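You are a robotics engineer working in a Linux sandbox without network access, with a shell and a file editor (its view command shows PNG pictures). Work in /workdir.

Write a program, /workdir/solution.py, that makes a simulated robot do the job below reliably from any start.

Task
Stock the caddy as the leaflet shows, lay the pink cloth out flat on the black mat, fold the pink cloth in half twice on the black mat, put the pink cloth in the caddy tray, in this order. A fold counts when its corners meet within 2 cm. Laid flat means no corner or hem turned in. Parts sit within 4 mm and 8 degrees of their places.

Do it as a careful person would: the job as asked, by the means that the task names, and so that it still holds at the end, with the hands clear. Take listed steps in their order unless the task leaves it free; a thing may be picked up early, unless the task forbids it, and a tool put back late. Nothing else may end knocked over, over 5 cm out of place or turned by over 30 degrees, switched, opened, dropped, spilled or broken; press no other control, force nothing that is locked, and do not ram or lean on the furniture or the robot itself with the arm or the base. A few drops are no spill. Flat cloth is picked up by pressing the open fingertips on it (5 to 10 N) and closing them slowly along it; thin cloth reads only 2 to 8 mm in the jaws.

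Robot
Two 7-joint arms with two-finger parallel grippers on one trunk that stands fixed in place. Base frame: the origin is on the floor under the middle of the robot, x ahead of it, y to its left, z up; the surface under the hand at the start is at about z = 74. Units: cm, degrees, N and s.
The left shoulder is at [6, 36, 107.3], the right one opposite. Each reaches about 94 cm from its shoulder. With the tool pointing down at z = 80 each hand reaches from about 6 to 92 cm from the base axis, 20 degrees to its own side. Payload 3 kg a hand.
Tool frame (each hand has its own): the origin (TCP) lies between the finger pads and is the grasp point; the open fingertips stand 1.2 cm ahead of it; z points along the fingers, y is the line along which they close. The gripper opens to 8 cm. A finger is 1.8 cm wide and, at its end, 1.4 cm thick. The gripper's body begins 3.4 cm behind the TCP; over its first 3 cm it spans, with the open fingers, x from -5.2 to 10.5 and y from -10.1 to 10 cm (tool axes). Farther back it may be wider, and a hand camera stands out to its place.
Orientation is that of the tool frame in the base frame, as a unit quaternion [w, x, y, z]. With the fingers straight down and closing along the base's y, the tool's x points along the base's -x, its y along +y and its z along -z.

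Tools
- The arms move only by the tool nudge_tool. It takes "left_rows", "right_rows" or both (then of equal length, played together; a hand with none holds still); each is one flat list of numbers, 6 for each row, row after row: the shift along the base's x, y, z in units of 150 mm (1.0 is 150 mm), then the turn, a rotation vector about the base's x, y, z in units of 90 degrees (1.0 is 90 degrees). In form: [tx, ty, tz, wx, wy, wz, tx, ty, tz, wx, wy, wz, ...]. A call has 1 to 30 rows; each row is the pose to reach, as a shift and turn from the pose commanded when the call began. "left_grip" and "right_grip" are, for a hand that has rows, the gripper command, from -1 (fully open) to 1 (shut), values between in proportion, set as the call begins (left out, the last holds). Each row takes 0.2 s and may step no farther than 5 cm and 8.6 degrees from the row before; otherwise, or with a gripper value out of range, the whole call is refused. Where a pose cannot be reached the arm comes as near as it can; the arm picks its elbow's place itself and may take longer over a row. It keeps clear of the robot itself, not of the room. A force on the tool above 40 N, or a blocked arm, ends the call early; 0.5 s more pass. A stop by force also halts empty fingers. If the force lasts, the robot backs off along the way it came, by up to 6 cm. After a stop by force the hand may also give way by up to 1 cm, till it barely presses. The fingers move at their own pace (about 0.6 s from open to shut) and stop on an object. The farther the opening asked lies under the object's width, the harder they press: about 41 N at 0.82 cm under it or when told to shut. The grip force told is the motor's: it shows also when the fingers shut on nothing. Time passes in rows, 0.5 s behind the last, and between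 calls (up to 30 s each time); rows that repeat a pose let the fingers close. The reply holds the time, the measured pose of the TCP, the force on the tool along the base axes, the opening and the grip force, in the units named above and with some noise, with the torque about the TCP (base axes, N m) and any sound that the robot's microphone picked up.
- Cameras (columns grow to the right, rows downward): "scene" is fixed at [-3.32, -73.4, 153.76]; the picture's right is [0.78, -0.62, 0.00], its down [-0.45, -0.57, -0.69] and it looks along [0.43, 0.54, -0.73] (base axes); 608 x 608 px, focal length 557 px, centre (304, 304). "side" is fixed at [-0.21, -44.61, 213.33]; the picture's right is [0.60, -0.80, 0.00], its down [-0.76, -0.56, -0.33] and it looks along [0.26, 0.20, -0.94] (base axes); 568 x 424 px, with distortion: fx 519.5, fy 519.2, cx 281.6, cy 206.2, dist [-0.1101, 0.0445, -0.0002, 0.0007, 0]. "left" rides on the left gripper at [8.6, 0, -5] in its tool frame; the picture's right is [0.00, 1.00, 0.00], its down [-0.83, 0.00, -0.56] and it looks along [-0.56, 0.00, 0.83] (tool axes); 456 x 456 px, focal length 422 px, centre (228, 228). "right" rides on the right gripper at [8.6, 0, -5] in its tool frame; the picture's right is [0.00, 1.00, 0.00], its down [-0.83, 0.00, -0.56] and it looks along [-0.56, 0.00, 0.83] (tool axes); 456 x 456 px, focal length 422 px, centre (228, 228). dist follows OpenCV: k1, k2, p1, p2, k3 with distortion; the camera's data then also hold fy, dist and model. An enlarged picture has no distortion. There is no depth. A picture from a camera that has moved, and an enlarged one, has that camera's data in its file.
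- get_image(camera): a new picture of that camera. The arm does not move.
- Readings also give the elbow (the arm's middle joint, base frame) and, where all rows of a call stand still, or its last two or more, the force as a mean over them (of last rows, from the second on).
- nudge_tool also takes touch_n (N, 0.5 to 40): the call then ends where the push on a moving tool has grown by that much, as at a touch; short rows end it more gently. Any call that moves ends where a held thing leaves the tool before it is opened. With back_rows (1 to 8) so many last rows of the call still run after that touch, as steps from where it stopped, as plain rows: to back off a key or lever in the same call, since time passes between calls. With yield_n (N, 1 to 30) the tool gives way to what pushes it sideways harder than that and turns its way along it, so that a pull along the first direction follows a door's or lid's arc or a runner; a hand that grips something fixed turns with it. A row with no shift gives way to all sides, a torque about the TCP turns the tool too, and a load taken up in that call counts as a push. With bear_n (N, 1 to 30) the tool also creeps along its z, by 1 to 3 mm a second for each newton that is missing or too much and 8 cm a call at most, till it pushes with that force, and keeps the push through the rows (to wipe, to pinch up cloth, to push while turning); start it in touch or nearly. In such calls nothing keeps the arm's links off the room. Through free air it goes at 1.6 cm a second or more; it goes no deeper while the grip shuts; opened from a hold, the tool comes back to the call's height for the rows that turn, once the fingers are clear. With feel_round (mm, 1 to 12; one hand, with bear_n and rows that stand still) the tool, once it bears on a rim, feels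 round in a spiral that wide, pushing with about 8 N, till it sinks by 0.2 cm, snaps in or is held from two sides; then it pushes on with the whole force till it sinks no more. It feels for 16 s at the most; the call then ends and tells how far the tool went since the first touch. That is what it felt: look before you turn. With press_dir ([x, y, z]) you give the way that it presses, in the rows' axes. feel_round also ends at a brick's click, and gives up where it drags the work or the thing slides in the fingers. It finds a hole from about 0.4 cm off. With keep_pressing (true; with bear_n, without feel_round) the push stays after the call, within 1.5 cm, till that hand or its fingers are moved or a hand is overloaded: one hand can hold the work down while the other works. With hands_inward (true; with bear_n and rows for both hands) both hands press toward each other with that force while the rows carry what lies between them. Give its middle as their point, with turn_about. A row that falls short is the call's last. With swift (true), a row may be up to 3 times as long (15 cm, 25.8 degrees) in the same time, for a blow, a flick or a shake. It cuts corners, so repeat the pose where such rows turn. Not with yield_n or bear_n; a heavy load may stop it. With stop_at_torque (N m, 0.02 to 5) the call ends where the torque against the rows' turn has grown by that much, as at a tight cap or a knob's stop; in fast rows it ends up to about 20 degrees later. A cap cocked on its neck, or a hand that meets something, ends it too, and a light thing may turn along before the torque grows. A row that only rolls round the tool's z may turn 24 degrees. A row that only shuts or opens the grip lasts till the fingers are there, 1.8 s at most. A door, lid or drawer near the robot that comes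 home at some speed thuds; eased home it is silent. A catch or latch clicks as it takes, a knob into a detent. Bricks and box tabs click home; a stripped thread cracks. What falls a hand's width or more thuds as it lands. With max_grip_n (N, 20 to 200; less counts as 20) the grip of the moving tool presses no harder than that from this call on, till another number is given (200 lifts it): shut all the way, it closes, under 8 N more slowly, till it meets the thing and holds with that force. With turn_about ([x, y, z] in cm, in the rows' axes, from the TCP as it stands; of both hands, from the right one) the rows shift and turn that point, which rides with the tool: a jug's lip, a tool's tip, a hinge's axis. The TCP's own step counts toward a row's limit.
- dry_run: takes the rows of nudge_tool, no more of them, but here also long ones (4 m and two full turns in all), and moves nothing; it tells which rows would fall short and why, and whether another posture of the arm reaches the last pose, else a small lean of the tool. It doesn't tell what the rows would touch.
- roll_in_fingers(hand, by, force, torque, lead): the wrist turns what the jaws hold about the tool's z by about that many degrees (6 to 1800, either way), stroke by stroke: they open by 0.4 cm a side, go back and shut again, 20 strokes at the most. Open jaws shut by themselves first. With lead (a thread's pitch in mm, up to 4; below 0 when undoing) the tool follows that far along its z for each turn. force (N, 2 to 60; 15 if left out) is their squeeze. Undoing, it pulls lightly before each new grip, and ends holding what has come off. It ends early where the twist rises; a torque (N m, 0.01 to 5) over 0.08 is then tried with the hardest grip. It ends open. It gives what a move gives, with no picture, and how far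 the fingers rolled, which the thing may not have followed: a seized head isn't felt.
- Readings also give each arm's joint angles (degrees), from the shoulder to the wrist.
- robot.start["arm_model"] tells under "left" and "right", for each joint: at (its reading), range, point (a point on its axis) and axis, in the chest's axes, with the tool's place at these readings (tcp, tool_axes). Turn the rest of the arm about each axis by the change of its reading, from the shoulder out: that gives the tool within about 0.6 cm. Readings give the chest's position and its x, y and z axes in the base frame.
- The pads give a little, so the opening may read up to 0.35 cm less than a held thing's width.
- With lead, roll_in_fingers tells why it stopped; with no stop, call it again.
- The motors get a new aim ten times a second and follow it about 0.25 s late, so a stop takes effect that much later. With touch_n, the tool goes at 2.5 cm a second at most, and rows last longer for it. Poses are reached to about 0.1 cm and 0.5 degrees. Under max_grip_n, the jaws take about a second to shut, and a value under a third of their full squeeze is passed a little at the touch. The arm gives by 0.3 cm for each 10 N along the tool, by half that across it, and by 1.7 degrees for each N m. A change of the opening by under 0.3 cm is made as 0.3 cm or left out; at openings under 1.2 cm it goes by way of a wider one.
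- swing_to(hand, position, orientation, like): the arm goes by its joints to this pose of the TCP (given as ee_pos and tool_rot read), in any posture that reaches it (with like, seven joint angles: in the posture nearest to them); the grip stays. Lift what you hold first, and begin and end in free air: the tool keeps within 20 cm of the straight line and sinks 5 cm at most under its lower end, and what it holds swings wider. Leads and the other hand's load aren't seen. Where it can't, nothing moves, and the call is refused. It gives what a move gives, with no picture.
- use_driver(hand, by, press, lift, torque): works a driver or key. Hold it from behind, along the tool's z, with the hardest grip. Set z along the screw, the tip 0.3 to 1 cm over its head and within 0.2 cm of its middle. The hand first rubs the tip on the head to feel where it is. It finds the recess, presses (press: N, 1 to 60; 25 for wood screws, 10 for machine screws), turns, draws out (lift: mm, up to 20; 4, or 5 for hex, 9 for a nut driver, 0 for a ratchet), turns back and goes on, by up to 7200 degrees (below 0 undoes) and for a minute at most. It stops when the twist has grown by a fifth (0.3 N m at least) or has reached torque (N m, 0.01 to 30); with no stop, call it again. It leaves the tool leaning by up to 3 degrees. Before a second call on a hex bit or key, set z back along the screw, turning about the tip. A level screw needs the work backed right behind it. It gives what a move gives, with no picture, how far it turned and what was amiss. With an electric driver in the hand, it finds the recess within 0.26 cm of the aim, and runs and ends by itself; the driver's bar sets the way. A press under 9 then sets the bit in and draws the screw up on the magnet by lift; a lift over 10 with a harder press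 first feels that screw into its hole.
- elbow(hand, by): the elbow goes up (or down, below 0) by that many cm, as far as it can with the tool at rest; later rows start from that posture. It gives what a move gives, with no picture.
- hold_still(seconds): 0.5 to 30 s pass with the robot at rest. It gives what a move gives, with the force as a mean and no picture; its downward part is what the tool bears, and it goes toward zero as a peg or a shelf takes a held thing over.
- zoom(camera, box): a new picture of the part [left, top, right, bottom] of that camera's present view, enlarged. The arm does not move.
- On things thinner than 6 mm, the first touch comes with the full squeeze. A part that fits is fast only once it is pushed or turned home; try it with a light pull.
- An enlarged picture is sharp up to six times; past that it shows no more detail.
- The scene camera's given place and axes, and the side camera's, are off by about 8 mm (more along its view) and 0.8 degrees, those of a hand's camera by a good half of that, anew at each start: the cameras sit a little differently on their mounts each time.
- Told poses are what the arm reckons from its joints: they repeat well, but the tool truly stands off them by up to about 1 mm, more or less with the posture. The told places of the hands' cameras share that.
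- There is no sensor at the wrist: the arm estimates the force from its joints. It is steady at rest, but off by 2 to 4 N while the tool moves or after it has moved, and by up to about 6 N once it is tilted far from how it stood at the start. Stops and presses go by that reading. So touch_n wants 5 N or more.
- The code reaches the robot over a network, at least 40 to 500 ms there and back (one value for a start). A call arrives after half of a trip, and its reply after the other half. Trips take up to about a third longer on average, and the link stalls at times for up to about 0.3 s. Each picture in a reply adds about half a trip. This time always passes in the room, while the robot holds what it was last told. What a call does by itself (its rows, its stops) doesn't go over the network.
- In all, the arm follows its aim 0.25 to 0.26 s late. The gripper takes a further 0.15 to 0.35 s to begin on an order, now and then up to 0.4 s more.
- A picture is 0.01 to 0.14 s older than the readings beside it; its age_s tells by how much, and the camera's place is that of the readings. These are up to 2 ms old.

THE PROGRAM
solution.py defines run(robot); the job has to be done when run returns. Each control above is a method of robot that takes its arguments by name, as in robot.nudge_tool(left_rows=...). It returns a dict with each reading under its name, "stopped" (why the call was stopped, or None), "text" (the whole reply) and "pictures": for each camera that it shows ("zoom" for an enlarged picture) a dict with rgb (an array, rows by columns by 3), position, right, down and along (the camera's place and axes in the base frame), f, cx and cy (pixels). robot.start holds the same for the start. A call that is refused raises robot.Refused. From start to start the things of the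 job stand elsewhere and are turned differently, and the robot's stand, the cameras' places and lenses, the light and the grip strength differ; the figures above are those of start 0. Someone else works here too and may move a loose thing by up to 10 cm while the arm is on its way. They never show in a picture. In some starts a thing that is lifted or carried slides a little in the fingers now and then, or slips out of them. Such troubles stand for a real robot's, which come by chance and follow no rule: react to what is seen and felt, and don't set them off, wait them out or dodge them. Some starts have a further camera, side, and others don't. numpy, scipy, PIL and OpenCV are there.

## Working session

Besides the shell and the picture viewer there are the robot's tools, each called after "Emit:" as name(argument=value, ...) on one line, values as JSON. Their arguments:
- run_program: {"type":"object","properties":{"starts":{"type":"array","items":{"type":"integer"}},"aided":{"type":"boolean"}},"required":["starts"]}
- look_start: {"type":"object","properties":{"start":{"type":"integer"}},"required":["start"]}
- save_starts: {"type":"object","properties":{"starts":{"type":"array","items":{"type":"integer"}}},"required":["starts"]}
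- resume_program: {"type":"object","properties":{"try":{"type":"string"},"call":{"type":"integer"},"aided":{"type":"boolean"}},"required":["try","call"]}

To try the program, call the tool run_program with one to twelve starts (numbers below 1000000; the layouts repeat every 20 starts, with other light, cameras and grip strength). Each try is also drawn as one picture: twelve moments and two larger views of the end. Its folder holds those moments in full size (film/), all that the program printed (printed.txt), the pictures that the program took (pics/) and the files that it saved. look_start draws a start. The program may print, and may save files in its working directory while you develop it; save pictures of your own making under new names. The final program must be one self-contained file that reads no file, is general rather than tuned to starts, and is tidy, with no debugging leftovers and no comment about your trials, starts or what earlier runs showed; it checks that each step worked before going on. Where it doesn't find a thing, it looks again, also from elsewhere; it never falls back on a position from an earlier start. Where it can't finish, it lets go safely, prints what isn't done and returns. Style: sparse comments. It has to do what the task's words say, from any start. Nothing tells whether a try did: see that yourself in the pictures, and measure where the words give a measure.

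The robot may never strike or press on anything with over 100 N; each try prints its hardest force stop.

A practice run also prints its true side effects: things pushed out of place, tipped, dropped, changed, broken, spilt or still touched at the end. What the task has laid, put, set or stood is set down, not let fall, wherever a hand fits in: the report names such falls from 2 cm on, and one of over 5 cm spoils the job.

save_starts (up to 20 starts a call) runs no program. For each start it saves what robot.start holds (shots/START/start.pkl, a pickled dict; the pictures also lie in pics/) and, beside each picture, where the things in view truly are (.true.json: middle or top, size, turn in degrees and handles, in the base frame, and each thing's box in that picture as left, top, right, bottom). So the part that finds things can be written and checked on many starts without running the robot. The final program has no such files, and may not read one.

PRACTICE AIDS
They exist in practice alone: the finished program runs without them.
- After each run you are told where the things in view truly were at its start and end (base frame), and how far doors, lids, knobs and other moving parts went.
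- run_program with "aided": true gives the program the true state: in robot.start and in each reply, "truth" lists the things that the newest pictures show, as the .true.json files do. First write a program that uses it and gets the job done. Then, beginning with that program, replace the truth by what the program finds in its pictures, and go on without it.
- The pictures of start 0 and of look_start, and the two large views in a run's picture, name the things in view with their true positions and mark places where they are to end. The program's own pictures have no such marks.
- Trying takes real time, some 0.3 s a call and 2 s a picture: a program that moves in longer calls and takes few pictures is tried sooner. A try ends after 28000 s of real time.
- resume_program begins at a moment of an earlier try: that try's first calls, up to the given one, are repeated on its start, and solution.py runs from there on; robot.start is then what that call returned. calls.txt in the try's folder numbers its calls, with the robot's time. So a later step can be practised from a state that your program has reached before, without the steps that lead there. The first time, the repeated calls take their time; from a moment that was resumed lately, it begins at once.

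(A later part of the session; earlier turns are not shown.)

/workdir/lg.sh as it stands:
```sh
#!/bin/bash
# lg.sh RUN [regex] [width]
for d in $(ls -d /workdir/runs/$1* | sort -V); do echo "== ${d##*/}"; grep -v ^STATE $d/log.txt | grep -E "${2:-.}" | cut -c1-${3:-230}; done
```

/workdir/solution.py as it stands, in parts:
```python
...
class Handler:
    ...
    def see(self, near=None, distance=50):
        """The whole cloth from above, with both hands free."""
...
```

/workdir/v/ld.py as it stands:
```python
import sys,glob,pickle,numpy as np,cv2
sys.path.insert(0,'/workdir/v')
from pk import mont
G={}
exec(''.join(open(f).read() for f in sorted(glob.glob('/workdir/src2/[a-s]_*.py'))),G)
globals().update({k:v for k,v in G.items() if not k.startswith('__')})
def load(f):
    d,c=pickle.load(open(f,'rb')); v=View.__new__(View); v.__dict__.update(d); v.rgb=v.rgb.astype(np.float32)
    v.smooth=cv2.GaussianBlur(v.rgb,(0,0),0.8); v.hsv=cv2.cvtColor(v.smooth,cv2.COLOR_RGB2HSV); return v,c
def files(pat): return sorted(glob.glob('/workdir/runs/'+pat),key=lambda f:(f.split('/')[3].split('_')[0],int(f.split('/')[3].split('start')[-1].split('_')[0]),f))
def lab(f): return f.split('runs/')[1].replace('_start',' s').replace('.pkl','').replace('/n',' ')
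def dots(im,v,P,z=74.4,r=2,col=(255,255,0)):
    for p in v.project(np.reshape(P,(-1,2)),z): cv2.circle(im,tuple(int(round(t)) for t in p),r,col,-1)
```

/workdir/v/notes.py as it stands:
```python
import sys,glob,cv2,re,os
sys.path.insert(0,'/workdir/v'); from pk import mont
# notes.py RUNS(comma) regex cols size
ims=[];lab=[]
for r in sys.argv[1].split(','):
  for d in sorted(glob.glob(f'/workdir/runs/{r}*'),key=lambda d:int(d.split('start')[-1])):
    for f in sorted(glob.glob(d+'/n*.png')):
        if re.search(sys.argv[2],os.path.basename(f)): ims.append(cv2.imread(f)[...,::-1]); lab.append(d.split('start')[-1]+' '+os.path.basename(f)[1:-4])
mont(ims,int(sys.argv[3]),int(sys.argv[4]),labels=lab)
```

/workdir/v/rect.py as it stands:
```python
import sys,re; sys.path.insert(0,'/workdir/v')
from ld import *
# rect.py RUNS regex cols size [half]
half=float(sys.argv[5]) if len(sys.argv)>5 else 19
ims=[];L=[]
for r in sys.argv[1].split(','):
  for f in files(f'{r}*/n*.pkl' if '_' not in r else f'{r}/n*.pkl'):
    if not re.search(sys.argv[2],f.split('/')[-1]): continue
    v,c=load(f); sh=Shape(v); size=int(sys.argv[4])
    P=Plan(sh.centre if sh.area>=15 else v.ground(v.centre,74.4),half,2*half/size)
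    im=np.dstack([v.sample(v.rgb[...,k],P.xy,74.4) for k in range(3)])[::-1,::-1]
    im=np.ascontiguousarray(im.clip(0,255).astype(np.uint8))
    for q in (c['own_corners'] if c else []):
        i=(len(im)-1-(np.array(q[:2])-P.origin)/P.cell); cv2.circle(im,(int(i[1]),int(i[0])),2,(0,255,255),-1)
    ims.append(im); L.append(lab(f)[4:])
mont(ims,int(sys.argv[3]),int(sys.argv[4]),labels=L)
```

Emit:
run_program(starts=[0,1,3,5,6,9,12,14], aided=true)

```text
start 0: the program ran to its end; ended at 487 s after 238 calls; force stops 1, the hardest at 40 N; side effects: none; picture: runs/059_start0/film.png
truly, at the start (base frame, cm): spray bottle middle [41.8, -59.6, 79.7], turned 163.0 degrees; glue stick middle [34.1, -53.5, 78.6], turned 84.0 degrees; oil dropper middle [36.2, -37.7, 78.4], turned -85.0 degrees; tube of nozzle needles middle [34.7, -31.7, 78.3], turned -90.0 degrees; pink cloth middle [56.8, 28.4, 76.0], its own corners [[45.3, 24.0, 74.1], [56.9, 26.7, 74.1], [64.9, 39.3, 74.1], [56.2, 21.8, 74.1]], 25% lying open; black mat top [48.2, -8.0, 74.3], turned -90.0 degrees; caddy tray top [49.7, -44.5, 74.7], turned -90.0 degrees; leaflet middle [81.2, -15.0, 87.3], turned -97.0 degrees; cleaning caddy middle [49.7, -41.8, 75.6], turned -90.0 degrees
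truly, at the end (base frame, cm): spray bottle middle [56.7, -32.4, 80.4], turned 164.0 degrees; glue stick middle [51.3, -32.4, 79.3], turned 84.0 degrees; oil dropper middle [46.7, -32.6, 79.1], turned -85.0 degrees; tube of nozzle needles middle [42.2, -32.7, 79.0], turned -91.0 degrees; pink cloth middle [50.7, -46.7, 76.5], its own corners [[57.0, -50.5, 74.8], [55.2, -45.5, 74.8], [54.4, -35.6, 75.2], [59.2, -53.4, 75.2]], 26% lying open; black mat top [48.2, -8.0, 74.3], turned -90.0 degrees; caddy tray top [49.9, -45.0, 74.7], turned -89.0 degrees; cleaning caddy middle [49.9, -42.3, 75.6], turned -89.0 degrees
glue stick: the hand did not get to its place: stopped in row 4 (right hand): the held thing left the tool; the commanded pose is now the measured one; trying again

start 1: the program ran to its end; ended at 672 s after 311 calls; force stops 0; side effects: none; picture: runs/059_start1/film.png
truly, at the start (base frame, cm): spray bottle middle [42.7, -55.5, 79.7], turned 18.0 degrees; glue stick middle [39.0, -36.9, 78.6], turned -156.0 degrees; oil dropper middle [43.9, -47.3, 78.4], turned -82.0 degrees; tube of nozzle needles middle [41.3, -31.5, 78.3], turned -119.0 degrees; pink cloth middle [59.4, 19.9, 75.9], its own corners [[48.9, 15.7, 74.1], [59.9, 17.3, 74.1], [67.9, 30.9, 74.1], [60.0, 13.3, 74.1]], 22% lying open; black mat top [58.2, -8.0, 74.3], turned -90.0 degrees; caddy tray top [59.7, -44.5, 74.7], turned -90.0 degrees; cleaning caddy middle [59.7, -41.8, 75.6], turned -90.0 degrees
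truly, at the end (base frame, cm): spray bottle middle [66.7, -31.9, 80.4], turned 18.0 degrees; glue stick middle [61.3, -32.1, 79.3], turned -171.0 degrees; oil dropper middle [56.7, -32.0, 79.1], turned -82.0 degrees; tube of nozzle needles middle [52.4, -32.0, 79.0], turned -119.0 degrees; pink cloth middle [59.6, -44.6, 75.4], its own corners [[66.6, -39.1, 74.8], [66.6, -38.6, 75.4], [64.7, -37.6, 75.5], [64.6, -37.4, 75.4]], 26% lying open; black mat top [58.2, -8.0, 74.3], turned -90.0 degrees; caddy tray top [59.7, -44.5, 74.7], turned -90.0 degrees; cleaning caddy middle [59.7, -41.8, 75.6], turned -90.0 degrees

start 3: the program ran to its end; ended at 412 s after 229 calls; force stops 0; side effects: none; picture: runs/059_start3/film.png
truly, at the start (base frame, cm): spray bottle middle [52.5, -43.5, 79.7], turned -147.0 degrees; glue stick middle [48.6, -15.5, 78.6], turned 16.0 degrees; oil dropper middle [53.5, -19.9, 78.4], turned -100.0 degrees; tube of nozzle needles middle [57.2, -13.7, 78.3], turned -99.0 degrees; pink cloth middle [67.2, 41.3, 76.0], its own corners [[57.6, 41.5, 74.4], [68.0, 41.2, 74.1], [75.9, 51.1, 74.2], [61.8, 36.9, 74.1]], 21% lying open; black mat top [68.2, 12.0, 74.3], turned -90.0 degrees; caddy tray top [69.7, -24.5, 74.7], turned -90.0 degrees; cleaning caddy middle [69.7, -21.8, 75.6], turned -90.0 degrees
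truly, at the end (base frame, cm): spray bottle middle [76.8, -12.0, 80.4], turned -148.0 degrees; glue stick middle [71.4, -12.0, 79.3], turned 15.0 degrees; oil dropper middle [66.8, -12.0, 79.1], turned -100.0 degrees; tube of nozzle needles middle [62.4, -11.9, 79.0], turned -98.0 degrees; pink cloth middle [69.0, -25.1, 75.8], its own corners [[79.1, -20.9, 76.6], [75.4, -19.5, 74.8], [71.8, -16.3, 74.8], [77.2, -22.0, 75.3]], 25% lying open; black mat top [68.2, 12.0, 74.3], turned -90.0 degrees; caddy tray top [69.7, -24.5, 74.7], turned -90.0 degrees

start 5: the program ran to its end; ended at 353 s after 186 calls; force stops 0; side effects: care cloth is still touched; picture: runs/059_start5/film.png
truly, at the start (base frame, cm): spray bottle middle [42.3, -40.8, 79.7], turned -155.0 degrees; glue stick middle [36.9, -26.8, 78.6], turned 97.0 degrees; oil dropper middle [34.4, -11.1, 78.4], turned -117.0 degrees; tube of nozzle needles middle [40.9, -14.7, 78.3], turned -114.0 degrees; pink cloth middle [55.7, 44.9, 76.2], its own corners [[45.7, 39.8, 74.1], [56.1, 42.7, 74.1], [61.4, 56.4, 74.1], [56.1, 37.4, 74.1]], 20% lying open; black mat top [53.2, 17.0, 74.3], turned -90.0 degrees; caddy tray top [54.7, -19.5, 74.7], turned -90.0 degrees; cleaning caddy middle [54.7, -16.8, 75.6], turned -90.0 degrees; test cube middle [92.1, -31.7, 75.5], turned -81.0 degrees; leaflet middle [87.1, 12.9, 87.3], turned -94.0 degrees
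truly, at the end (base frame, cm): spray bottle middle [61.7, -6.9, 80.4], turned -154.0 degrees; glue stick middle [56.3, -7.1, 79.3], turned 99.0 degrees; oil dropper middle [51.7, -7.1, 79.1], turned -117.0 degrees; tube of nozzle needles middle [47.2, -7.0, 79.0], turned -114.0 degrees; pink cloth middle [51.2, 18.8, 74.6], its own corners [[38.1, 26.5, 75.4], [64.5, 26.3, 74.4], [64.5, 25.9, 74.6], [37.8, 25.6, 75.4]], 49% lying open; black mat top [53.2, 17.0, 74.3], turned -90.0 degrees; caddy tray top [54.7, -19.5, 74.7], turned -90.0 degrees; cleaning caddy middle [54.7, -16.8, 75.6], turned -90.0 degrees; leaflet middle [87.1, 12.9, 87.3], turned -94.0 degrees
spray bottle: it slipped out of the fingers; trying again
FAILED the hand did not get to its place: out of reach

start 6: the program ran to its end; ended at 1602 s after 714 calls; force stops 3, the hardest at 40 N; side effects: none; picture: runs/059_start6/film.png
truly, at the start (base frame, cm): spray bottle middle [46.5, -42.9, 79.7], turned 93.0 degrees; glue stick middle [41.1, -42.9, 78.6], turned 26.0 degrees; oil dropper middle [44.0, -52.7, 78.4], turned -79.0 degrees; tube of nozzle needles middle [39.2, -36.5, 78.3], turned -99.0 degrees; pink cloth middle [64.7, 13.4, 76.0], its own corners [[52.3, 13.3, 74.3], [62.7, 14.1, 74.1], [76.5, 22.4, 74.3], [61.3, 7.2, 74.9]], 20% lying open; black mat top [58.2, -13.0, 74.3], turned -90.0 degrees; caddy tray top [59.7, -49.5, 74.7], turned -90.0 degrees; cleaning caddy middle [59.7, -46.8, 75.6], turned -90.0 degrees
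truly, at the end (base frame, cm): spray bottle middle [66.8, -37.0, 80.4], turned 93.0 degrees; glue stick middle [61.3, -37.0, 79.3], turned 26.0 degrees; oil dropper middle [56.7, -37.1, 79.1], turned -79.0 degrees; tube of nozzle needles middle [52.2, -36.9, 79.0], turned -99.0 degrees; pink cloth middle [59.8, -49.4, 75.6], its own corners [[64.4, -43.6, 75.8], [64.9, -43.6, 74.8], [68.7, -42.1, 74.8], [65.8, -42.3, 76.1]], 27% lying open; black mat top [58.2, -13.0, 74.3], turned -90.0 degrees; caddy tray top [59.7, -49.5, 74.7], turned -90.0 degrees; cleaning caddy middle [59.7, -46.8, 75.6], turned -90.0 degrees
cloth: the hand did not get to its place: out of reach; trying again
cloth: the fingers did not get hold of the cloth; trying again

start 9: the program ran to its end; ended at 505 s after 216 calls; force stops 0; side effects: none; picture: runs/059_start9/film.png
truly, at the start (base frame, cm): spray bottle middle [45.2, -51.1, 79.7], turned 44.0 degrees; glue stick middle [40.4, -20.5, 78.6], turned -13.0 degrees; oil dropper middle [38.7, -30.4, 78.4], turned -101.0 degrees; tube of nozzle needles middle [36.0, -20.5, 78.3], turned -120.0 degrees; pink cloth middle [58.5, 40.2, 76.4], its own corners [[49.0, 34.3, 74.1], [60.3, 38.2, 74.1], [64.1, 51.3, 74.1], [58.3, 34.5, 74.8]], 19% lying open; black mat top [53.2, 7.0, 74.3], turned -90.0 degrees; caddy tray top [54.7, -29.5, 74.7], turned -90.0 degrees; cleaning caddy middle [54.7, -26.8, 75.6], turned -90.0 degrees
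truly, at the end (base frame, cm): spray bottle middle [61.8, -17.0, 80.4], turned 44.0 degrees; glue stick middle [56.3, -17.1, 79.3], turned -13.0 degrees; oil dropper middle [51.6, -17.0, 79.1], turned -101.0 degrees; tube of nozzle needles middle [47.3, -17.0, 79.0], turned -120.0 degrees; pink cloth middle [54.6, -29.7, 75.2], its own corners [[62.4, -23.0, 74.8], [59.4, -21.9, 75.3], [61.0, -22.7, 75.7], [62.6, -23.0, 74.9]], 26% lying open; black mat top [53.2, 7.0, 74.3], turned -90.0 degrees; caddy tray top [54.7, -29.5, 74.7], turned -90.0 degrees; cleaning caddy middle [54.7, -26.8, 75.6], turned -90.0 degrees

start 12: the program ran to its end; ended at 419 s after 199 calls; force stops 0; side effects: care cloth is still touched; picture: runs/059_start12/film.png
truly, at the start (base frame, cm): spray bottle middle [38.2, -64.5, 79.7], turned 146.0 degrees; glue stick middle [40.2, -55.0, 78.6], turned -172.0 degrees; oil dropper middle [35.8, -53.4, 78.4], turned -114.0 degrees; tube of nozzle needles middle [36.5, -49.0, 78.3], turned -74.0 degrees; pink cloth middle [60.9, 9.3, 76.1], its own corners [[51.3, 3.4, 74.1], [61.1, 7.6, 74.1], [67.9, 20.8, 74.1], [62.4, 3.5, 74.1]], 21% lying open; black mat top [53.2, -23.0, 74.3], turned -90.0 degrees; caddy tray top [54.7, -59.5, 74.7], turned -90.0 degrees; cleaning caddy middle [54.7, -56.8, 75.6], turned -90.0 degrees; leaflet middle [87.8, -26.2, 87.3], turned -78.0 degrees
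truly, at the end (base frame, cm): spray bottle middle [61.6, -47.1, 80.4], turned 150.0 degrees; glue stick middle [56.4, -47.0, 79.3], turned -173.0 degrees; oil dropper middle [51.8, -47.0, 79.1], turned -63.0 degrees; tube of nozzle needles middle [47.3, -47.0, 79.0], turned -75.0 degrees; pink cloth middle [56.5, -22.1, 81.5], its own corners [[51.7, -16.6, 74.4], [53.4, -15.7, 75.7], [58.7, -16.6, 75.1], [58.5, -15.5, 74.4]], 14% lying open; black mat top [53.2, -23.0, 74.3], turned -90.0 degrees; caddy tray top [54.7, -59.5, 74.7], turned -90.0 degrees; cleaning caddy middle [54.7, -56.8, 75.6], turned -90.0 degrees; leaflet middle [87.8, -26.2, 87.3], turned -78.0 degrees
FAILED out of reach

start 14: the program ran to its end; ended at 1339 s after 591 calls; force stops 1, the hardest at 40 N; side effects: none; picture: runs/059_start14/film.png
truly, at the start (base frame, cm): spray bottle middle [46.0, -56.9, 79.7], turned 147.0 degrees; glue stick middle [51.5, -30.4, 78.6], turned -95.0 degrees; oil dropper middle [48.3, -36.9, 78.4], turned -120.0 degrees; tube of nozzle needles middle [52.0, -35.7, 78.3], turned -94.0 degrees; pink cloth middle [69.0, 18.8, 75.9], its own corners [[57.8, 15.3, 74.1], [68.0, 19.2, 74.1], [77.3, 29.7, 74.2], [70.7, 10.1, 74.1]], 27% lying open; black mat top [63.2, -8.0, 74.3], turned -90.0 degrees; caddy tray top [64.7, -44.5, 74.7], turned -90.0 degrees; cleaning caddy middle [64.7, -41.8, 75.6], turned -90.0 degrees
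truly, at the end (base frame, cm): spray bottle middle [71.8, -31.9, 80.4], turned 147.0 degrees; glue stick middle [66.3, -32.0, 79.3], turned -50.0 degrees; oil dropper middle [61.8, -32.0, 79.1], turned -120.0 degrees; tube of nozzle needles middle [57.4, -31.9, 79.0], turned -95.0 degrees; pink cloth middle [63.4, -44.4, 75.6], its own corners [[71.5, -38.9, 74.8], [69.6, -38.4, 76.3], [69.8, -38.0, 75.4], [71.8, -40.4, 75.1]], 25% lying open; black mat top [63.2, -8.0, 74.3], turned -90.0 degrees; caddy tray top [64.7, -44.5, 74.7], turned -90.0 degrees; cleaning caddy middle [64.7, -41.8, 75.6], turned -90.0 degrees
cloth: the fingers did not get hold of the cloth; trying again
```

```bash
cd /workdir; ./lg.sh 059 'fold1|fold2|held|pinched|\] [0-9]+ z |tray|scooped|reach|FAILED' 330 | sed -E 's/(fold[12] area [0-9.]+) \[\[[^|]*\]\] /\1 /' | cut -c1-250; rm -f v/m.png; python3 v/rect.py 059 'drawn|brushed|fold1|fold2|tray' 10 190
```

```text
== 059_start0
   ! 71.7 stopped in row 4 (right hand): the held thing left the tool; the commanded 
[185] 380 fold1 area 0.505 [29.8 15.3 30.1 14.9] [0.  0.  0.4 0.4] | ([[31.0, 0.4, 74.4], [31.4, 0.6, 74.5], [60.9, 0.4, 75.1], [60.6, 0.0, 74.9]], 0.51, 75.5, [0.5, 29.9])
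[193] 395 held [46.1  1. ] 2.4 2.4 | ([[31.0, 0.4, 74.4], [32.7, 0.0, 74.6], [59.9, -0.7, 75.3], [60.5, 0.0, 74.9]], 0.5, 76.4, [1.8, 29.5])
[195] 398 z 75.9 [-1.8 -2.1  4.5] | ([[31.0, 0.4, 74.4], [32.7, 0.0, 74.6], [59.9, -0.7, 75.3], [60.5, 0.0, 74.9]], 0.5, 76.4, [1.8, 29.5])
[203] 408 pinched 0.22 | ([[31.1, 0.4, 74.4], [32.9, 0.5, 74.6], [59.1, 0.8, 75.2], [60.5, 0.1, 75.0]], 0.49, 76.0, [1.8, 29.4])
[217] 434 fold2 area 0.321 [19.1 19.  21.1 22.3] [0.5 5.9 0.  6.9] | ([[52.6, -11.9, 74.4], [47.8, -2.0, 75.2], [49.7, -0.3, 75.2], [54.2, -11.5, 76.1]], 0.32, 77.8, [2.5, 12.1])
[230] 463 scooped 0.33 | ([[52.6, -11.9, 74.4], [47.6, -2.0, 75.2], [49.3, -0.1, 75.6], [54.1, -11.6, 76.1]], 0.29, 78.3, [2.6, 12.5])
[237] 484 tray area 0.274 | ([[57.0, -50.5, 74.8], [55.2, -45.5, 74.8], [54.4, -35.6, 75.2], [59.2, -53.4, 75.2]], 0.26, 80.5, [5.3, 18.4])
== 059_start1
[259] 558 fold1 area 0.446 [26.6 15.1 26.8 14.9] [0.  0.  0.3 0.2] | ([[41.2, 0.3, 74.5], [41.6, 0.5, 74.6], [71.0, 0.5, 74.8], [70.7, 0.2, 74.6]], 0.5, 75.5, [0.5, 29.8])
[268] 575 held [57.8  0.8] 2.0 2.6 | ([[41.2, 0.3, 74.7], [42.4, -0.1, 74.6], [70.4, -0.7, 74.9], [70.7, 0.1, 74.8]], 0.5, 75.9, [1.3, 29.5])
[270] 578 z 75.88 [0.  2.2 3.7] | ([[41.2, 0.3, 74.7], [42.4, -0.1, 74.6], [70.4, -0.7, 74.9], [70.7, 0.1, 74.8]], 0.5, 75.9, [1.3, 29.5])
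[276] 589 pinched 0.35 | ([[43.1, 1.7, 74.7], [45.1, 2.2, 74.4], [70.4, 0.7, 74.8], [69.9, 0.8, 74.6]], 0.48, 76.1, [2.1, 27.3])
[290] 617 fold2 area 0.254 [14.7 15.5 16.4 14.4] [0.  0.7 0.8 0.5] | ([[61.0, 0.1, 74.4], [58.1, 1.0, 75.0], [59.6, -0.7, 75.0], [58.3, 0.6, 75.3]], 0.27, 77.1, [1.7, 3.1])
[303] 648 scooped 0.36 | ([[61.1, 0.1, 74.4], [58.2, 1.0, 74.9], [59.7, -0.5, 75.1], [58.5, 0.6, 75.3]], 0.24, 78.3, [1.6, 3.1])
[310] 669 tray area 0.252 | ([[66.6, -39.1, 74.8], [66.6, -38.6, 75.4], [64.7, -37.6, 75.5], [64.6, -37.4, 75.4]], 0.26, 78.9, [0.8, 2.7])
== 059_start3
[175] 314 fold1 area 0.462 [27.3 15.2 27.6 15.1] [0.  0.  0.6 0.3] | ([[50.9, 20.5, 74.4], [51.2, 20.8, 74.5], [80.7, 20.5, 74.6], [80.5, 20.3, 74.4]], 0.51, 75.6, [0.4, 29.8])
[184] 328 held [67.3 20.7] 2.0 2.6 | ([[50.9, 20.5, 74.4], [52.1, 20.2, 74.6], [79.7, 19.6, 74.6], [80.5, 20.3, 74.4]], 0.51, 76.0, [1.3, 29.6])
[186] 331 z 76.02 [-1.9  1.3  6.4] | ([[50.9, 20.5, 74.4], [52.1, 20.2, 74.6], [79.7, 19.6, 74.6], [80.5, 20.3, 74.4]], 0.51, 76.0, [1.3, 29.6])
[192] 341 pinched 0.35 | ([[52.6, 21.8, 74.4], [54.2, 21.9, 74.5], [78.7, 21.0, 74.6], [79.0, 21.3, 74.4]], 0.48, 76.0, [1.6, 26.4])
[208] 367 fold2 area 0.271 [15.3 15.4 17.1 15. ] [0.5 0.2 0.6 0.5] | ([[68.0, 21.1, 74.4], [66.4, 20.7, 74.4], [64.5, 20.6, 75.1], [65.2, 21.0, 74.7]], 0.27, 77.0, [1.3, 3.6])
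[221] 389 scooped 0.31 | ([[68.1, 21.1, 74.4], [66.4, 20.7, 74.4], [62.4, 21.6, 74.8], [65.3, 21.0, 74.7]], 0.23, 78.1, [1.7, 5.7])
[228] 409 tray area 0.249 | ([[79.1, -20.9, 76.6], [75.4, -19.5, 74.8], [71.8, -16.3, 74.8], [77.2, -22.0, 75.3]], 0.25, 79.3, [3.1, 8.8])
== 059_start5
   ! 76.8 stopped in row 1 (right hand): it sank and bears again, or is held from two
[168] 326 fold1 area 0.498 [29.8 15.  30.  14.9] [0.  0.  0.5 0.1] | ([[36.4, 25.5, 75.2], [66.0, 25.3, 74.4], [66.0, 25.6, 74.5], [36.6, 25.7, 75.4]], 0.53, 75.4, [0.3, 29.6])
[177] 342 held [51.  26.1] 2.4 2.4 | ([[36.5, 25.5, 75.3], [66.0, 25.2, 74.5], [65.0, 24.4, 74.7], [36.8, 23.9, 75.2]], 0.51, 75.9, [1.6, 29.5])
[179] 345 z 75.85 [-6.9  1.6 17.5] | ([[36.5, 25.5, 75.3], [66.0, 25.2, 74.4], [65.0, 24.4, 74.7], [36.8, 23.9, 75.2]], 0.51, 75.9, [1.6, 29.5])
   ! reach 347.9 {'right': ([51.0, 17.0, 78.0, 90.0, 14.0, 0.0], [51.0, 17.0, 76.0, 90.0, 14.0, -0.0], 58, [16.6, 56.8, 34.3, 96.1, -37.0, 28.7, -23.0])}
[185] 352 pinched 0.42 | ([[38.1, 26.5, 75.4], [64.5, 26.3, 74.4], [64.5, 25.9, 74.6], [37.8, 25.6, 75.4]], 0.49, 76.0, [0.9, 26.7])
   ! reach 353.0 {'right': ([51.0, 12.0, 77.0, 90.0, 8.0, 0.0], [51.0, 17.0, 76.0, 90.0, 14.0, -0.0], 56, [16.4, 56.6, 34.4, 96.3, -36.9, 28.7, -23.1])}
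FAILED the hand did not get to its place: out of reach
== 059_start6
   ! reach 608.8 {'left': ([51.0, 4.0, 77.0, 0.0, 0.0, 0.0], [51.0, 4.0, 83.0, 0.0, -0.0, -0.0], 48, [-127.7, -25.3, 163.8, 125.5, 14.2, 30.8, 25.4]), 'right': ([50.0, -19.0, 77.0, 0.0, 0.0, 0.0], [50.0, -19.0, 80.0, 0.0, -0.0, 0.0], 40, [-9.3, 21.3,
[285] 609 FAILED the hand did not get to its place: out of reach | ([[47.8, -22.6, 74.4], [75.3, -22.8, 75.2], [74.9, 5.9, 74.4], [50.9, 5.2, 74.1]], 0.88, 77.1, [27.5, 39.3])
[334] 721 FAILED the fingers did not get hold of the cloth | ([[63.3, -19.2, 75.5], [49.6, 3.7, 74.4], [62.9, 21.3, 74.1], [55.0, 2.7, 74.5]], 0.36, 78.2, [20.2, 40.5])
[662] 1492 fold1 area 0.438 [26.3 15.  26.1 15. ] [0.  0.  0.3 0.3] | ([[70.7, -4.5, 74.9], [42.1, -5.2, 75.6], [41.1, -4.9, 74.6], [70.8, -4.7, 74.9]], 0.5, 75.6, [1.4, 29.7])
[671] 1508 held [57.8 -3.9] 1.8 1.8 | ([[69.9, -5.2, 75.5], [42.8, -5.9, 75.6], [41.1, -4.9, 74.8], [70.1, -5.4, 75.5]], 0.49, 76.3, [2.1, 29.0])
[673] 1512 z 75.89 [-1.9 -0.4  2.8] | ([[69.9, -5.2, 75.5], [42.8, -5.8, 75.6], [41.1, -4.9, 74.8], [70.1, -5.4, 75.5]], 0.49, 76.2, [2.1, 29.0])
[679] 1523 pinched 0.23 | ([[70.3, -4.1, 74.9], [45.6, -3.8, 75.6], [43.1, -3.4, 74.8], [69.7, -4.0, 75.0]], 0.48, 76.2, [2.7, 27.2])
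[693] 1551 fold2 area 0.259 [15.8 15.3 16.9 13.7] [0.4 0.7 0.6 1. ] | ([[58.3, -6.0, 76.6], [56.9, -5.8, 75.2], [60.6, -4.0, 74.4], [57.8, -3.8, 76.1]], 0.26, 77.4, [2.3, 4.2])
[706] 1576 scooped 0.32 | ([[58.4, -6.0, 77.0], [57.1, -5.7, 75.4], [60.9, -4.2, 74.4], [58.4, -4.0, 76.6]], 0.23, 77.3, [2.1, 4.2])
[713] 1599 tray area 0.260 | ([[64.4, -43.6, 75.8], [64.9, -43.6, 74.8], [68.7, -42.1, 74.8], [65.8, -42.3, 76.1]], 0.27, 78.0, [1.9, 4.7])
== 059_start9
[166] 386 fold1 area 0.506 [29.9 15.2 30.2 15. ] [0.  0.  0.4 0.5] | ([[36.2, 15.5, 74.4], [36.9, 15.7, 74.4], [66.1, 15.5, 74.8], [66.0, 15.3, 74.4]], 0.52, 75.6, [0.7, 29.9])
[175] 404 held [51.1 15.9] 2.4 2.4 | ([[36.2, 15.5, 74.4], [38.2, 15.3, 74.6], [65.0, 14.6, 74.9], [66.0, 15.3, 74.4]], 0.5, 76.0, [2.0, 29.8])
[177] 408 z 75.9 [-6.4  5.1 10.8] | ([[36.2, 15.5, 74.4], [38.2, 15.3, 74.6], [65.0, 14.6, 74.9], [66.0, 15.3, 74.4]], 0.5, 76.0, [2.0, 29.8])
   ! reach 411.7 {'right': ([51.0, 7.0, 78.0, 90.0, 14.0, 0.0], [51.0, 7.0, 77.0, 90.0, 14.0, -0.0], 51, [9.6, 45.8, 30.7, 113.9, -30.2, 19.6, -30.7])}
[183] 420 pinched 0.36 | ([[37.8, 16.7, 74.4], [40.0, 17.0, 74.4], [64.8, 15.9, 74.8], [64.7, 16.2, 74.4]], 0.49, 76.0, [2.2, 27.0])
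[195] 448 fold2 area 0.268 [15.  15.4 17.1 14.9] [0.  0.  0.9 1. ] | ([[54.4, 15.9, 74.4], [51.2, 16.4, 74.6], [55.6, 14.6, 74.6], [54.9, 15.8, 74.5]], 0.27, 76.9, [1.4, 4.8])
[208] 478 scooped 0.3 | ([[54.4, 15.9, 74.4], [51.3, 16.3, 74.6], [55.3, 15.0, 74.7], [55.1, 15.8, 74.5]], 0.23, 77.6, [0.8, 4.2])
[215] 501 tray area 0.266 | ([[62.4, -23.0, 74.8], [59.4, -21.9, 75.3], [61.0, -22.7, 75.7], [62.6, -23.0, 74.9]], 0.26, 78.0, [1.7, 3.4])
== 059_start12
[177] 373 fold1 area 0.495 [29.7 15.  29.6 14.8] [0.  0.  0.3 0.4] | ([[36.4, -14.8, 74.4], [36.5, -14.6, 74.4], [66.0, -14.7, 75.4], [65.8, -14.9, 74.4]], 0.5, 75.7, [1.0, 29.6])
[185] 391 held [ 51.1 -14.5] 2.4 2.4 | ([[36.4, -14.8, 74.4], [37.9, -15.2, 74.8], [65.0, -15.8, 75.0], [65.8, -15.1, 74.4]], 0.5, 76.1, [1.6, 29.4])
[187] 395 z 75.93 [ 0.8 -1.9  3.5] | ([[36.4, -14.8, 74.4], [37.9, -15.2, 74.8], [65.0, -15.8, 75.0], [65.8, -15.0, 74.4]], 0.5, 76.1, [1.6, 29.4])
[193] 405 pinched 0.31 | ([[37.7, -13.9, 74.4], [39.4, -13.4, 74.4], [64.9, -14.2, 75.3], [64.5, -14.0, 74.4]], 0.49, 76.3, [1.8, 27.2])
   ! reach 419.0 {'left': ([63.0, -15.0, 94.0, -91.0, 20.0, 0.0], [55.0, -15.0, 89.0, -90.0, 21.0, -0.0], 63, [163.9, -98.8, -86.2, 95.8, -94.2, 74.6, -11.8]), 'right': ([63.0, -28.0, 94.0, 89.0, 8.0, 0.0], [57.0, -28.0, 89.0, 90.0, 8.0, 0.0], 49, [1
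FAILED out of reach
== 059_start14
   ! 219.5 stopped in row 2 (right hand): the held thing left the tool; the commanded 
[337] 719 FAILED the fingers did not get hold of the cloth | ([[70.5, -15.9, 76.4], [52.7, 0.7, 74.4], [71.3, 20.9, 75.0], [55.5, -0.5, 74.4]], 0.41, 78.3, [21.6, 36.8])
   ! reach 720.4 {'left': ([42.0, 46.0, 110.0, 0.0, 0.0, 0.0], [56.0, 1.0, 85.0, -1.0, 0.0, 0.0], 37, [30.9, 29.3, 4.5, 112.9, -3.9, 37.9, 36.9])}
[539] 1226 fold1 area 0.459 [27.2 15.1 27.4 15.1] [0.  0.  0.7 0.2] | ([[46.0, 0.6, 75.2], [75.3, 0.4, 74.4], [75.7, -0.2, 74.4], [46.1, 0.3, 74.9]], 0.5, 75.7, [0.7, 29.7])
[548] 1243 held [62.3  0.4] 1.8 1.8 | ([[46.8, 0.1, 75.2], [74.8, -0.8, 74.6], [75.7, -0.2, 74.4], [46.1, 0.4, 74.9]], 0.5, 76.0, [1.1, 29.6])
[550] 1247 z 75.96 [0.8 1.7 3. ] | ([[46.8, 0.1, 75.2], [74.8, -0.8, 74.6], [75.7, -0.2, 74.4], [46.1, 0.4, 74.9]], 0.51, 76.0, [1.1, 29.6])
[556] 1254 pinched 0.34 | ([[47.8, 1.2, 75.2], [73.4, 0.3, 74.6], [74.0, 0.8, 74.4], [47.6, 1.3, 74.9]], 0.48, 76.4, [0.8, 26.4])
[570] 1282 fold2 area 0.250 [13.1 16.2 16.9 14.6] [0.2 0.4 1.8 0.3] | ([[63.4, -0.7, 74.4], [62.1, -0.5, 75.3], [61.8, 0.6, 74.7], [64.6, -1.1, 74.4]], 0.25, 77.3, [1.3, 3.3])
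[583] 1309 scooped 0.47 | ([[63.4, -0.7, 74.4], [62.1, -0.3, 75.4], [62.0, 0.5, 74.7], [64.6, -1.1, 74.4]], 0.22, 78.2, [1.3, 3.1])
[590] 1335 tray area 0.241 | ([[71.5, -38.9, 74.8], [69.6, -38.4, 76.3], [69.8, -38.0, 75.4], [71.8, -40.4, 75.1]], 0.25, 77.7, [1.6, 3.2])
```

View /workdir/v/m.png

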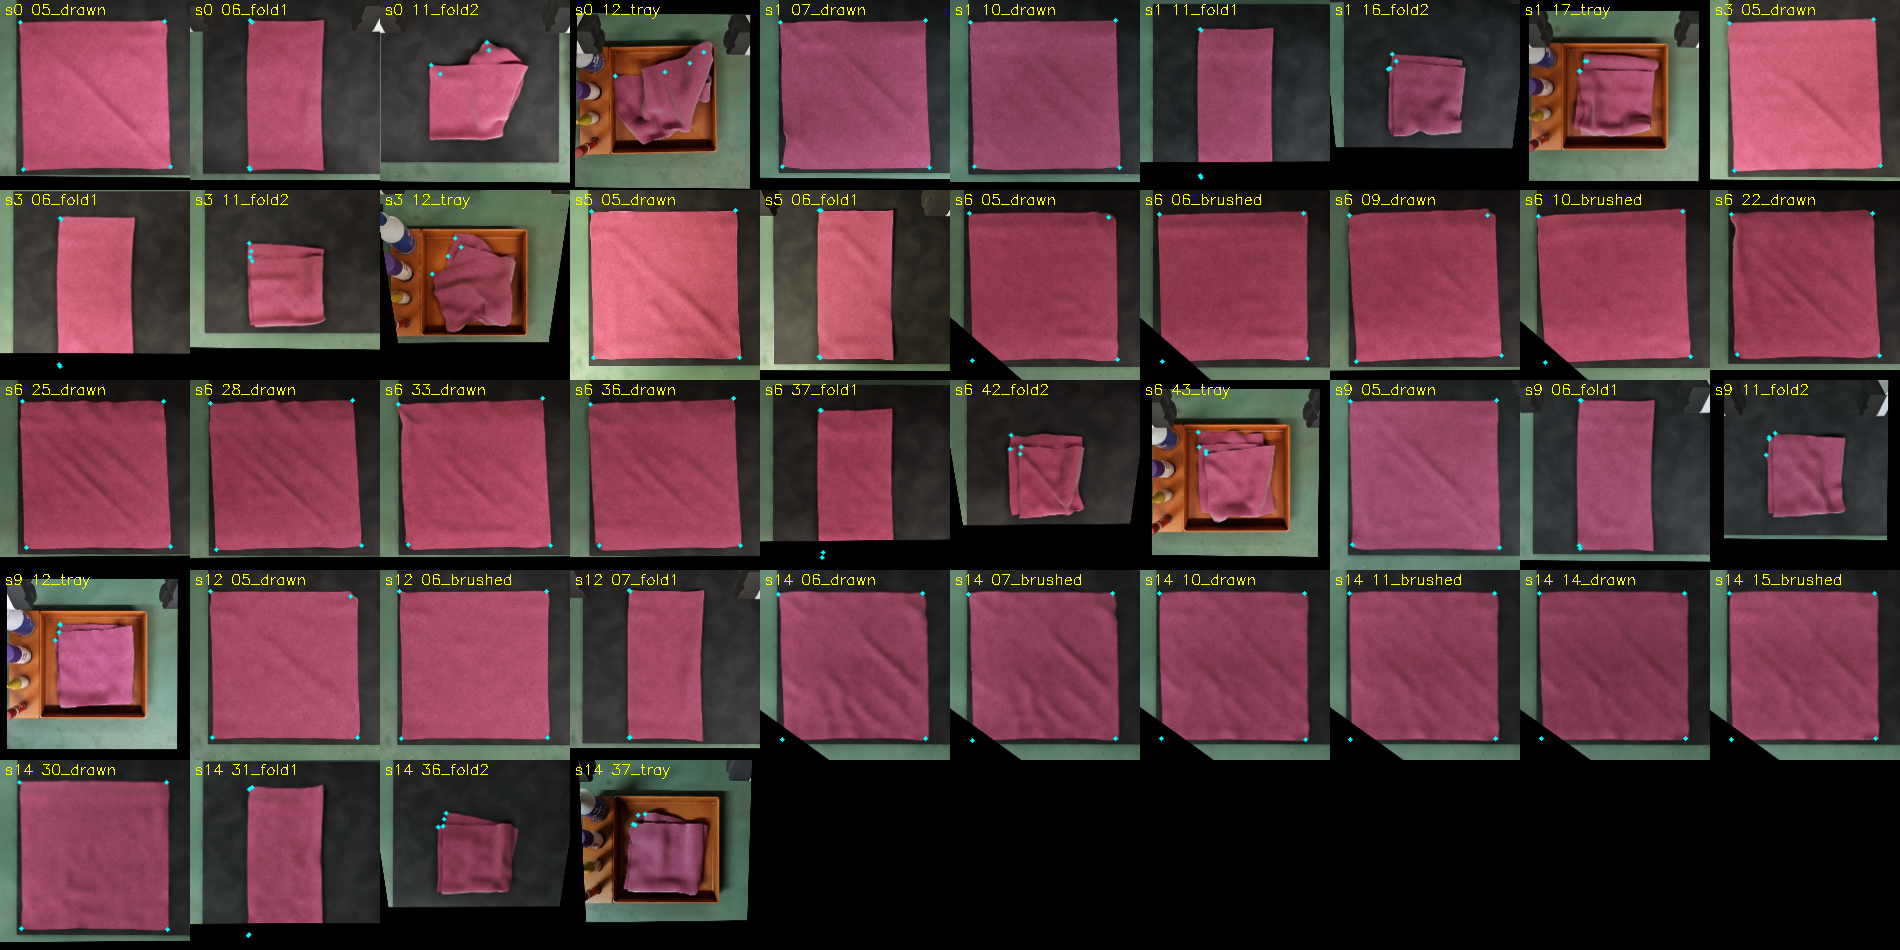

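```bash
cd /workdir
awk '/^def run/,0' runs/056_start9/solution.py; ./lg.sh 056 . 200; awk '/^def run/,0' runs/055_start9/solution.py;  rm -f v/m.png; python3 v/notes.py 056,055 . 5 360
```

```text
def run(robot):
    try:
        R,B,H=setup(robot,False)
        S=Spreader(H); F=Folder(H,S.home)
        u,v=B.mat.u,B.mat.v; A=B.arms
        def see(tag,d=36):
            sh=H.see(S.home,d); R.note(tag,sh,Box.around(sh.outline).size); return sh
        sh=see('fold1'); box=Box.around(sh.outline); out=box.v
        hem=sh.hem_at(box.centre+7.5*out,out)-0.25*out; edge=sh.hem_at(box.centre-7.5*out,-out)+0.25*out
        def grip(hand,inside,z,pitch=15):
            o=out*SIDE[hand]; g=pose((hem if hand==LEFT else edge)-inside*o,z,bearing(-o),pitch); return shifted(g,*-lowest_point(g))
        if MODE==1:
            B.rest(LEFT)
            H.pinch({RIGHT:grip(RIGHT,0.5,0,6)},opening=5)
            g=A.aim[RIGHT]
            def side(tag):
                B.travel({LEFT:pose(box.centre+vec(-4,30),TABLE+16,-90,25)},exact=False,opening=8); R.note(tag,B.view(LEFT))
            H.carry({RIGHT:[pose(g[:2]+2*out,TABLE+9,g[3],0)]},step=1.5); side('lift9')
            H.carry({RIGHT:[pose(g[:2]+7*out,TABLE+18,g[3],-25),pose(g[:2]+8*out,TABLE+27,g[3],-40)]},step=1.5); side('hang')
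            B.rest(LEFT)
            d=unit(-u-v); c=S.home; y=g[3]+45
            H.carry({RIGHT:[pose(c+s*d,TABLE+z,y,p) for s,z,p in ((-14,27,-40),(-14,21.5,-40),(-9,18,-40),(0,10,-40),(6,6,-30),(9,4,-20))]},step=1.5)
            H.release()
        else:
            B.travel({RIGHT:grip(RIGHT,4.3,TABLE+3,12),LEFT:grip(LEFT,0.45,TABLE+4)},opening=5); A.settle(LEFT)
            R.note('before',B.view(LEFT),hem)
            H.press([RIGHT],0.15); log(A.move(RIGHT,shifted(A.aim[RIGHT],*-1.1*out),step=0.3),A.force(RIGHT))
            R.note('held',B.view(LEFT),hem)
            H.press([LEFT],0.15); H.shut([LEFT]); H.holding.add(LEFT); log('w',A.width(LEFT))
            A.move(LEFT,shifted(A.aim[LEFT],dz=0.12)); R.note('pinched',B.view(LEFT))
            A.move(RIGHT,shifted(A.aim[RIGHT],dz=2.5))
            H.pinch({RIGHT:grip(RIGHT,0.2,0,8)},opening=5,in_turn=True); R.note('pinchedR',B.view(RIGHT))
            F.draw_out(S.home-3.5*u,-u,0.2)
        sh=see('fold2',28)
    except Failed as e: print('FAILED',e); log('FAILED',e)
MODE=1
== 056_start9
[2] 306 fold1 area 0.510 [30.9 15.6] | ([[38.9, 15.2, 74.4], [39.0, 15.5, 74.5], [68.3, 15.5, 75.4], [67.7, 15.3, 74.4]], 0.52, 75.5)
   pinch {'right': ([53.6, 2.5, 76.5, 89.8, 6.0, 0.0], 0.21)}
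[11] 328 lift9 | ([[39.8, 13.0, 74.4], [40.6, 12.8, 74.7], [66.5, 13.7, 75.0], [67.5, 13.6, 74.4]], 0.4, 82.9)
[14] 334 hang | ([[52.7, 6.8, 81.5], [52.1, 8.0, 82.0], [54.7, 8.6, 81.7], [58.7, 4.2, 81.9]], 0.14, 101.3)
[21] 357 fold2 area 0.270 [17.7 16.7] | ([[63.3, 12.1, 74.7], [61.7, 12.3, 74.4], [61.0, 13.5, 74.4], [63.8, 12.8, 75.9]], 0.26, 78.1)
def run(robot):
    try:
        R,B,H=setup(robot,False)
        S=Spreader(H); F=Folder(H,S.home)
        u,v=B.mat.u,B.mat.v; A=B.arms
        def see(tag,d=36):
            sh=H.see(S.home,d); R.note(tag,sh,Box.around(sh.outline).size); return sh
        sh=see('fold1'); box=Box.around(sh.outline); out=box.v; hem=sh.hem_at(box.centre+7.5*out,out)
        def close(tag):
            B.travel({LEFT:pose(hem+5*out,TABLE+6,bearing(-out),15)},opening=5,height=TABLE+6); R.note(tag,B.view(LEFT),hem)
        def grip(inside,z,pitch=15):
            g=pose(hem-inside*out,z,bearing(-out),pitch); return shifted(g,*-lowest_point(g))
        close('hem0')
        B.travel({LEFT:grip(0.9,TABLE+3)},height=TABLE+3); A.settle(LEFT)
        H.press([LEFT],0.12); log('z',A.aim[LEFT],A.force(LEFT))
        log(A.move(LEFT,shifted(A.aim[LEFT],*-1.0*out),step=0.3),A.force(LEFT)); A.move(LEFT,shifted(A.aim[LEFT],dz=1.5))
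        close('hem1')
        B.travel({LEFT:grip(0.35,TABLE+3)},height=TABLE+3); A.settle(LEFT)
        H.press([LEFT],0.15); log('z',A.aim[LEFT],A.force(LEFT)); H.shut([LEFT]); H.holding.add(LEFT); log('w',A.width(LEFT))
        A.move(LEFT,shifted(A.aim[LEFT],dz=0.12)); R.note('pinched',B.view(LEFT))
        H.pinch({RIGHT:F.second_grips(sh)[RIGHT]},opening=5,in_turn=True); R.note('pinchedR',B.view(RIGHT))
        F.draw_out(S.home-3.5*u,-u,0.2); sh=see('fold2',28)
    except Failed as e: print('FAILED',e); log('FAILED',e)
```

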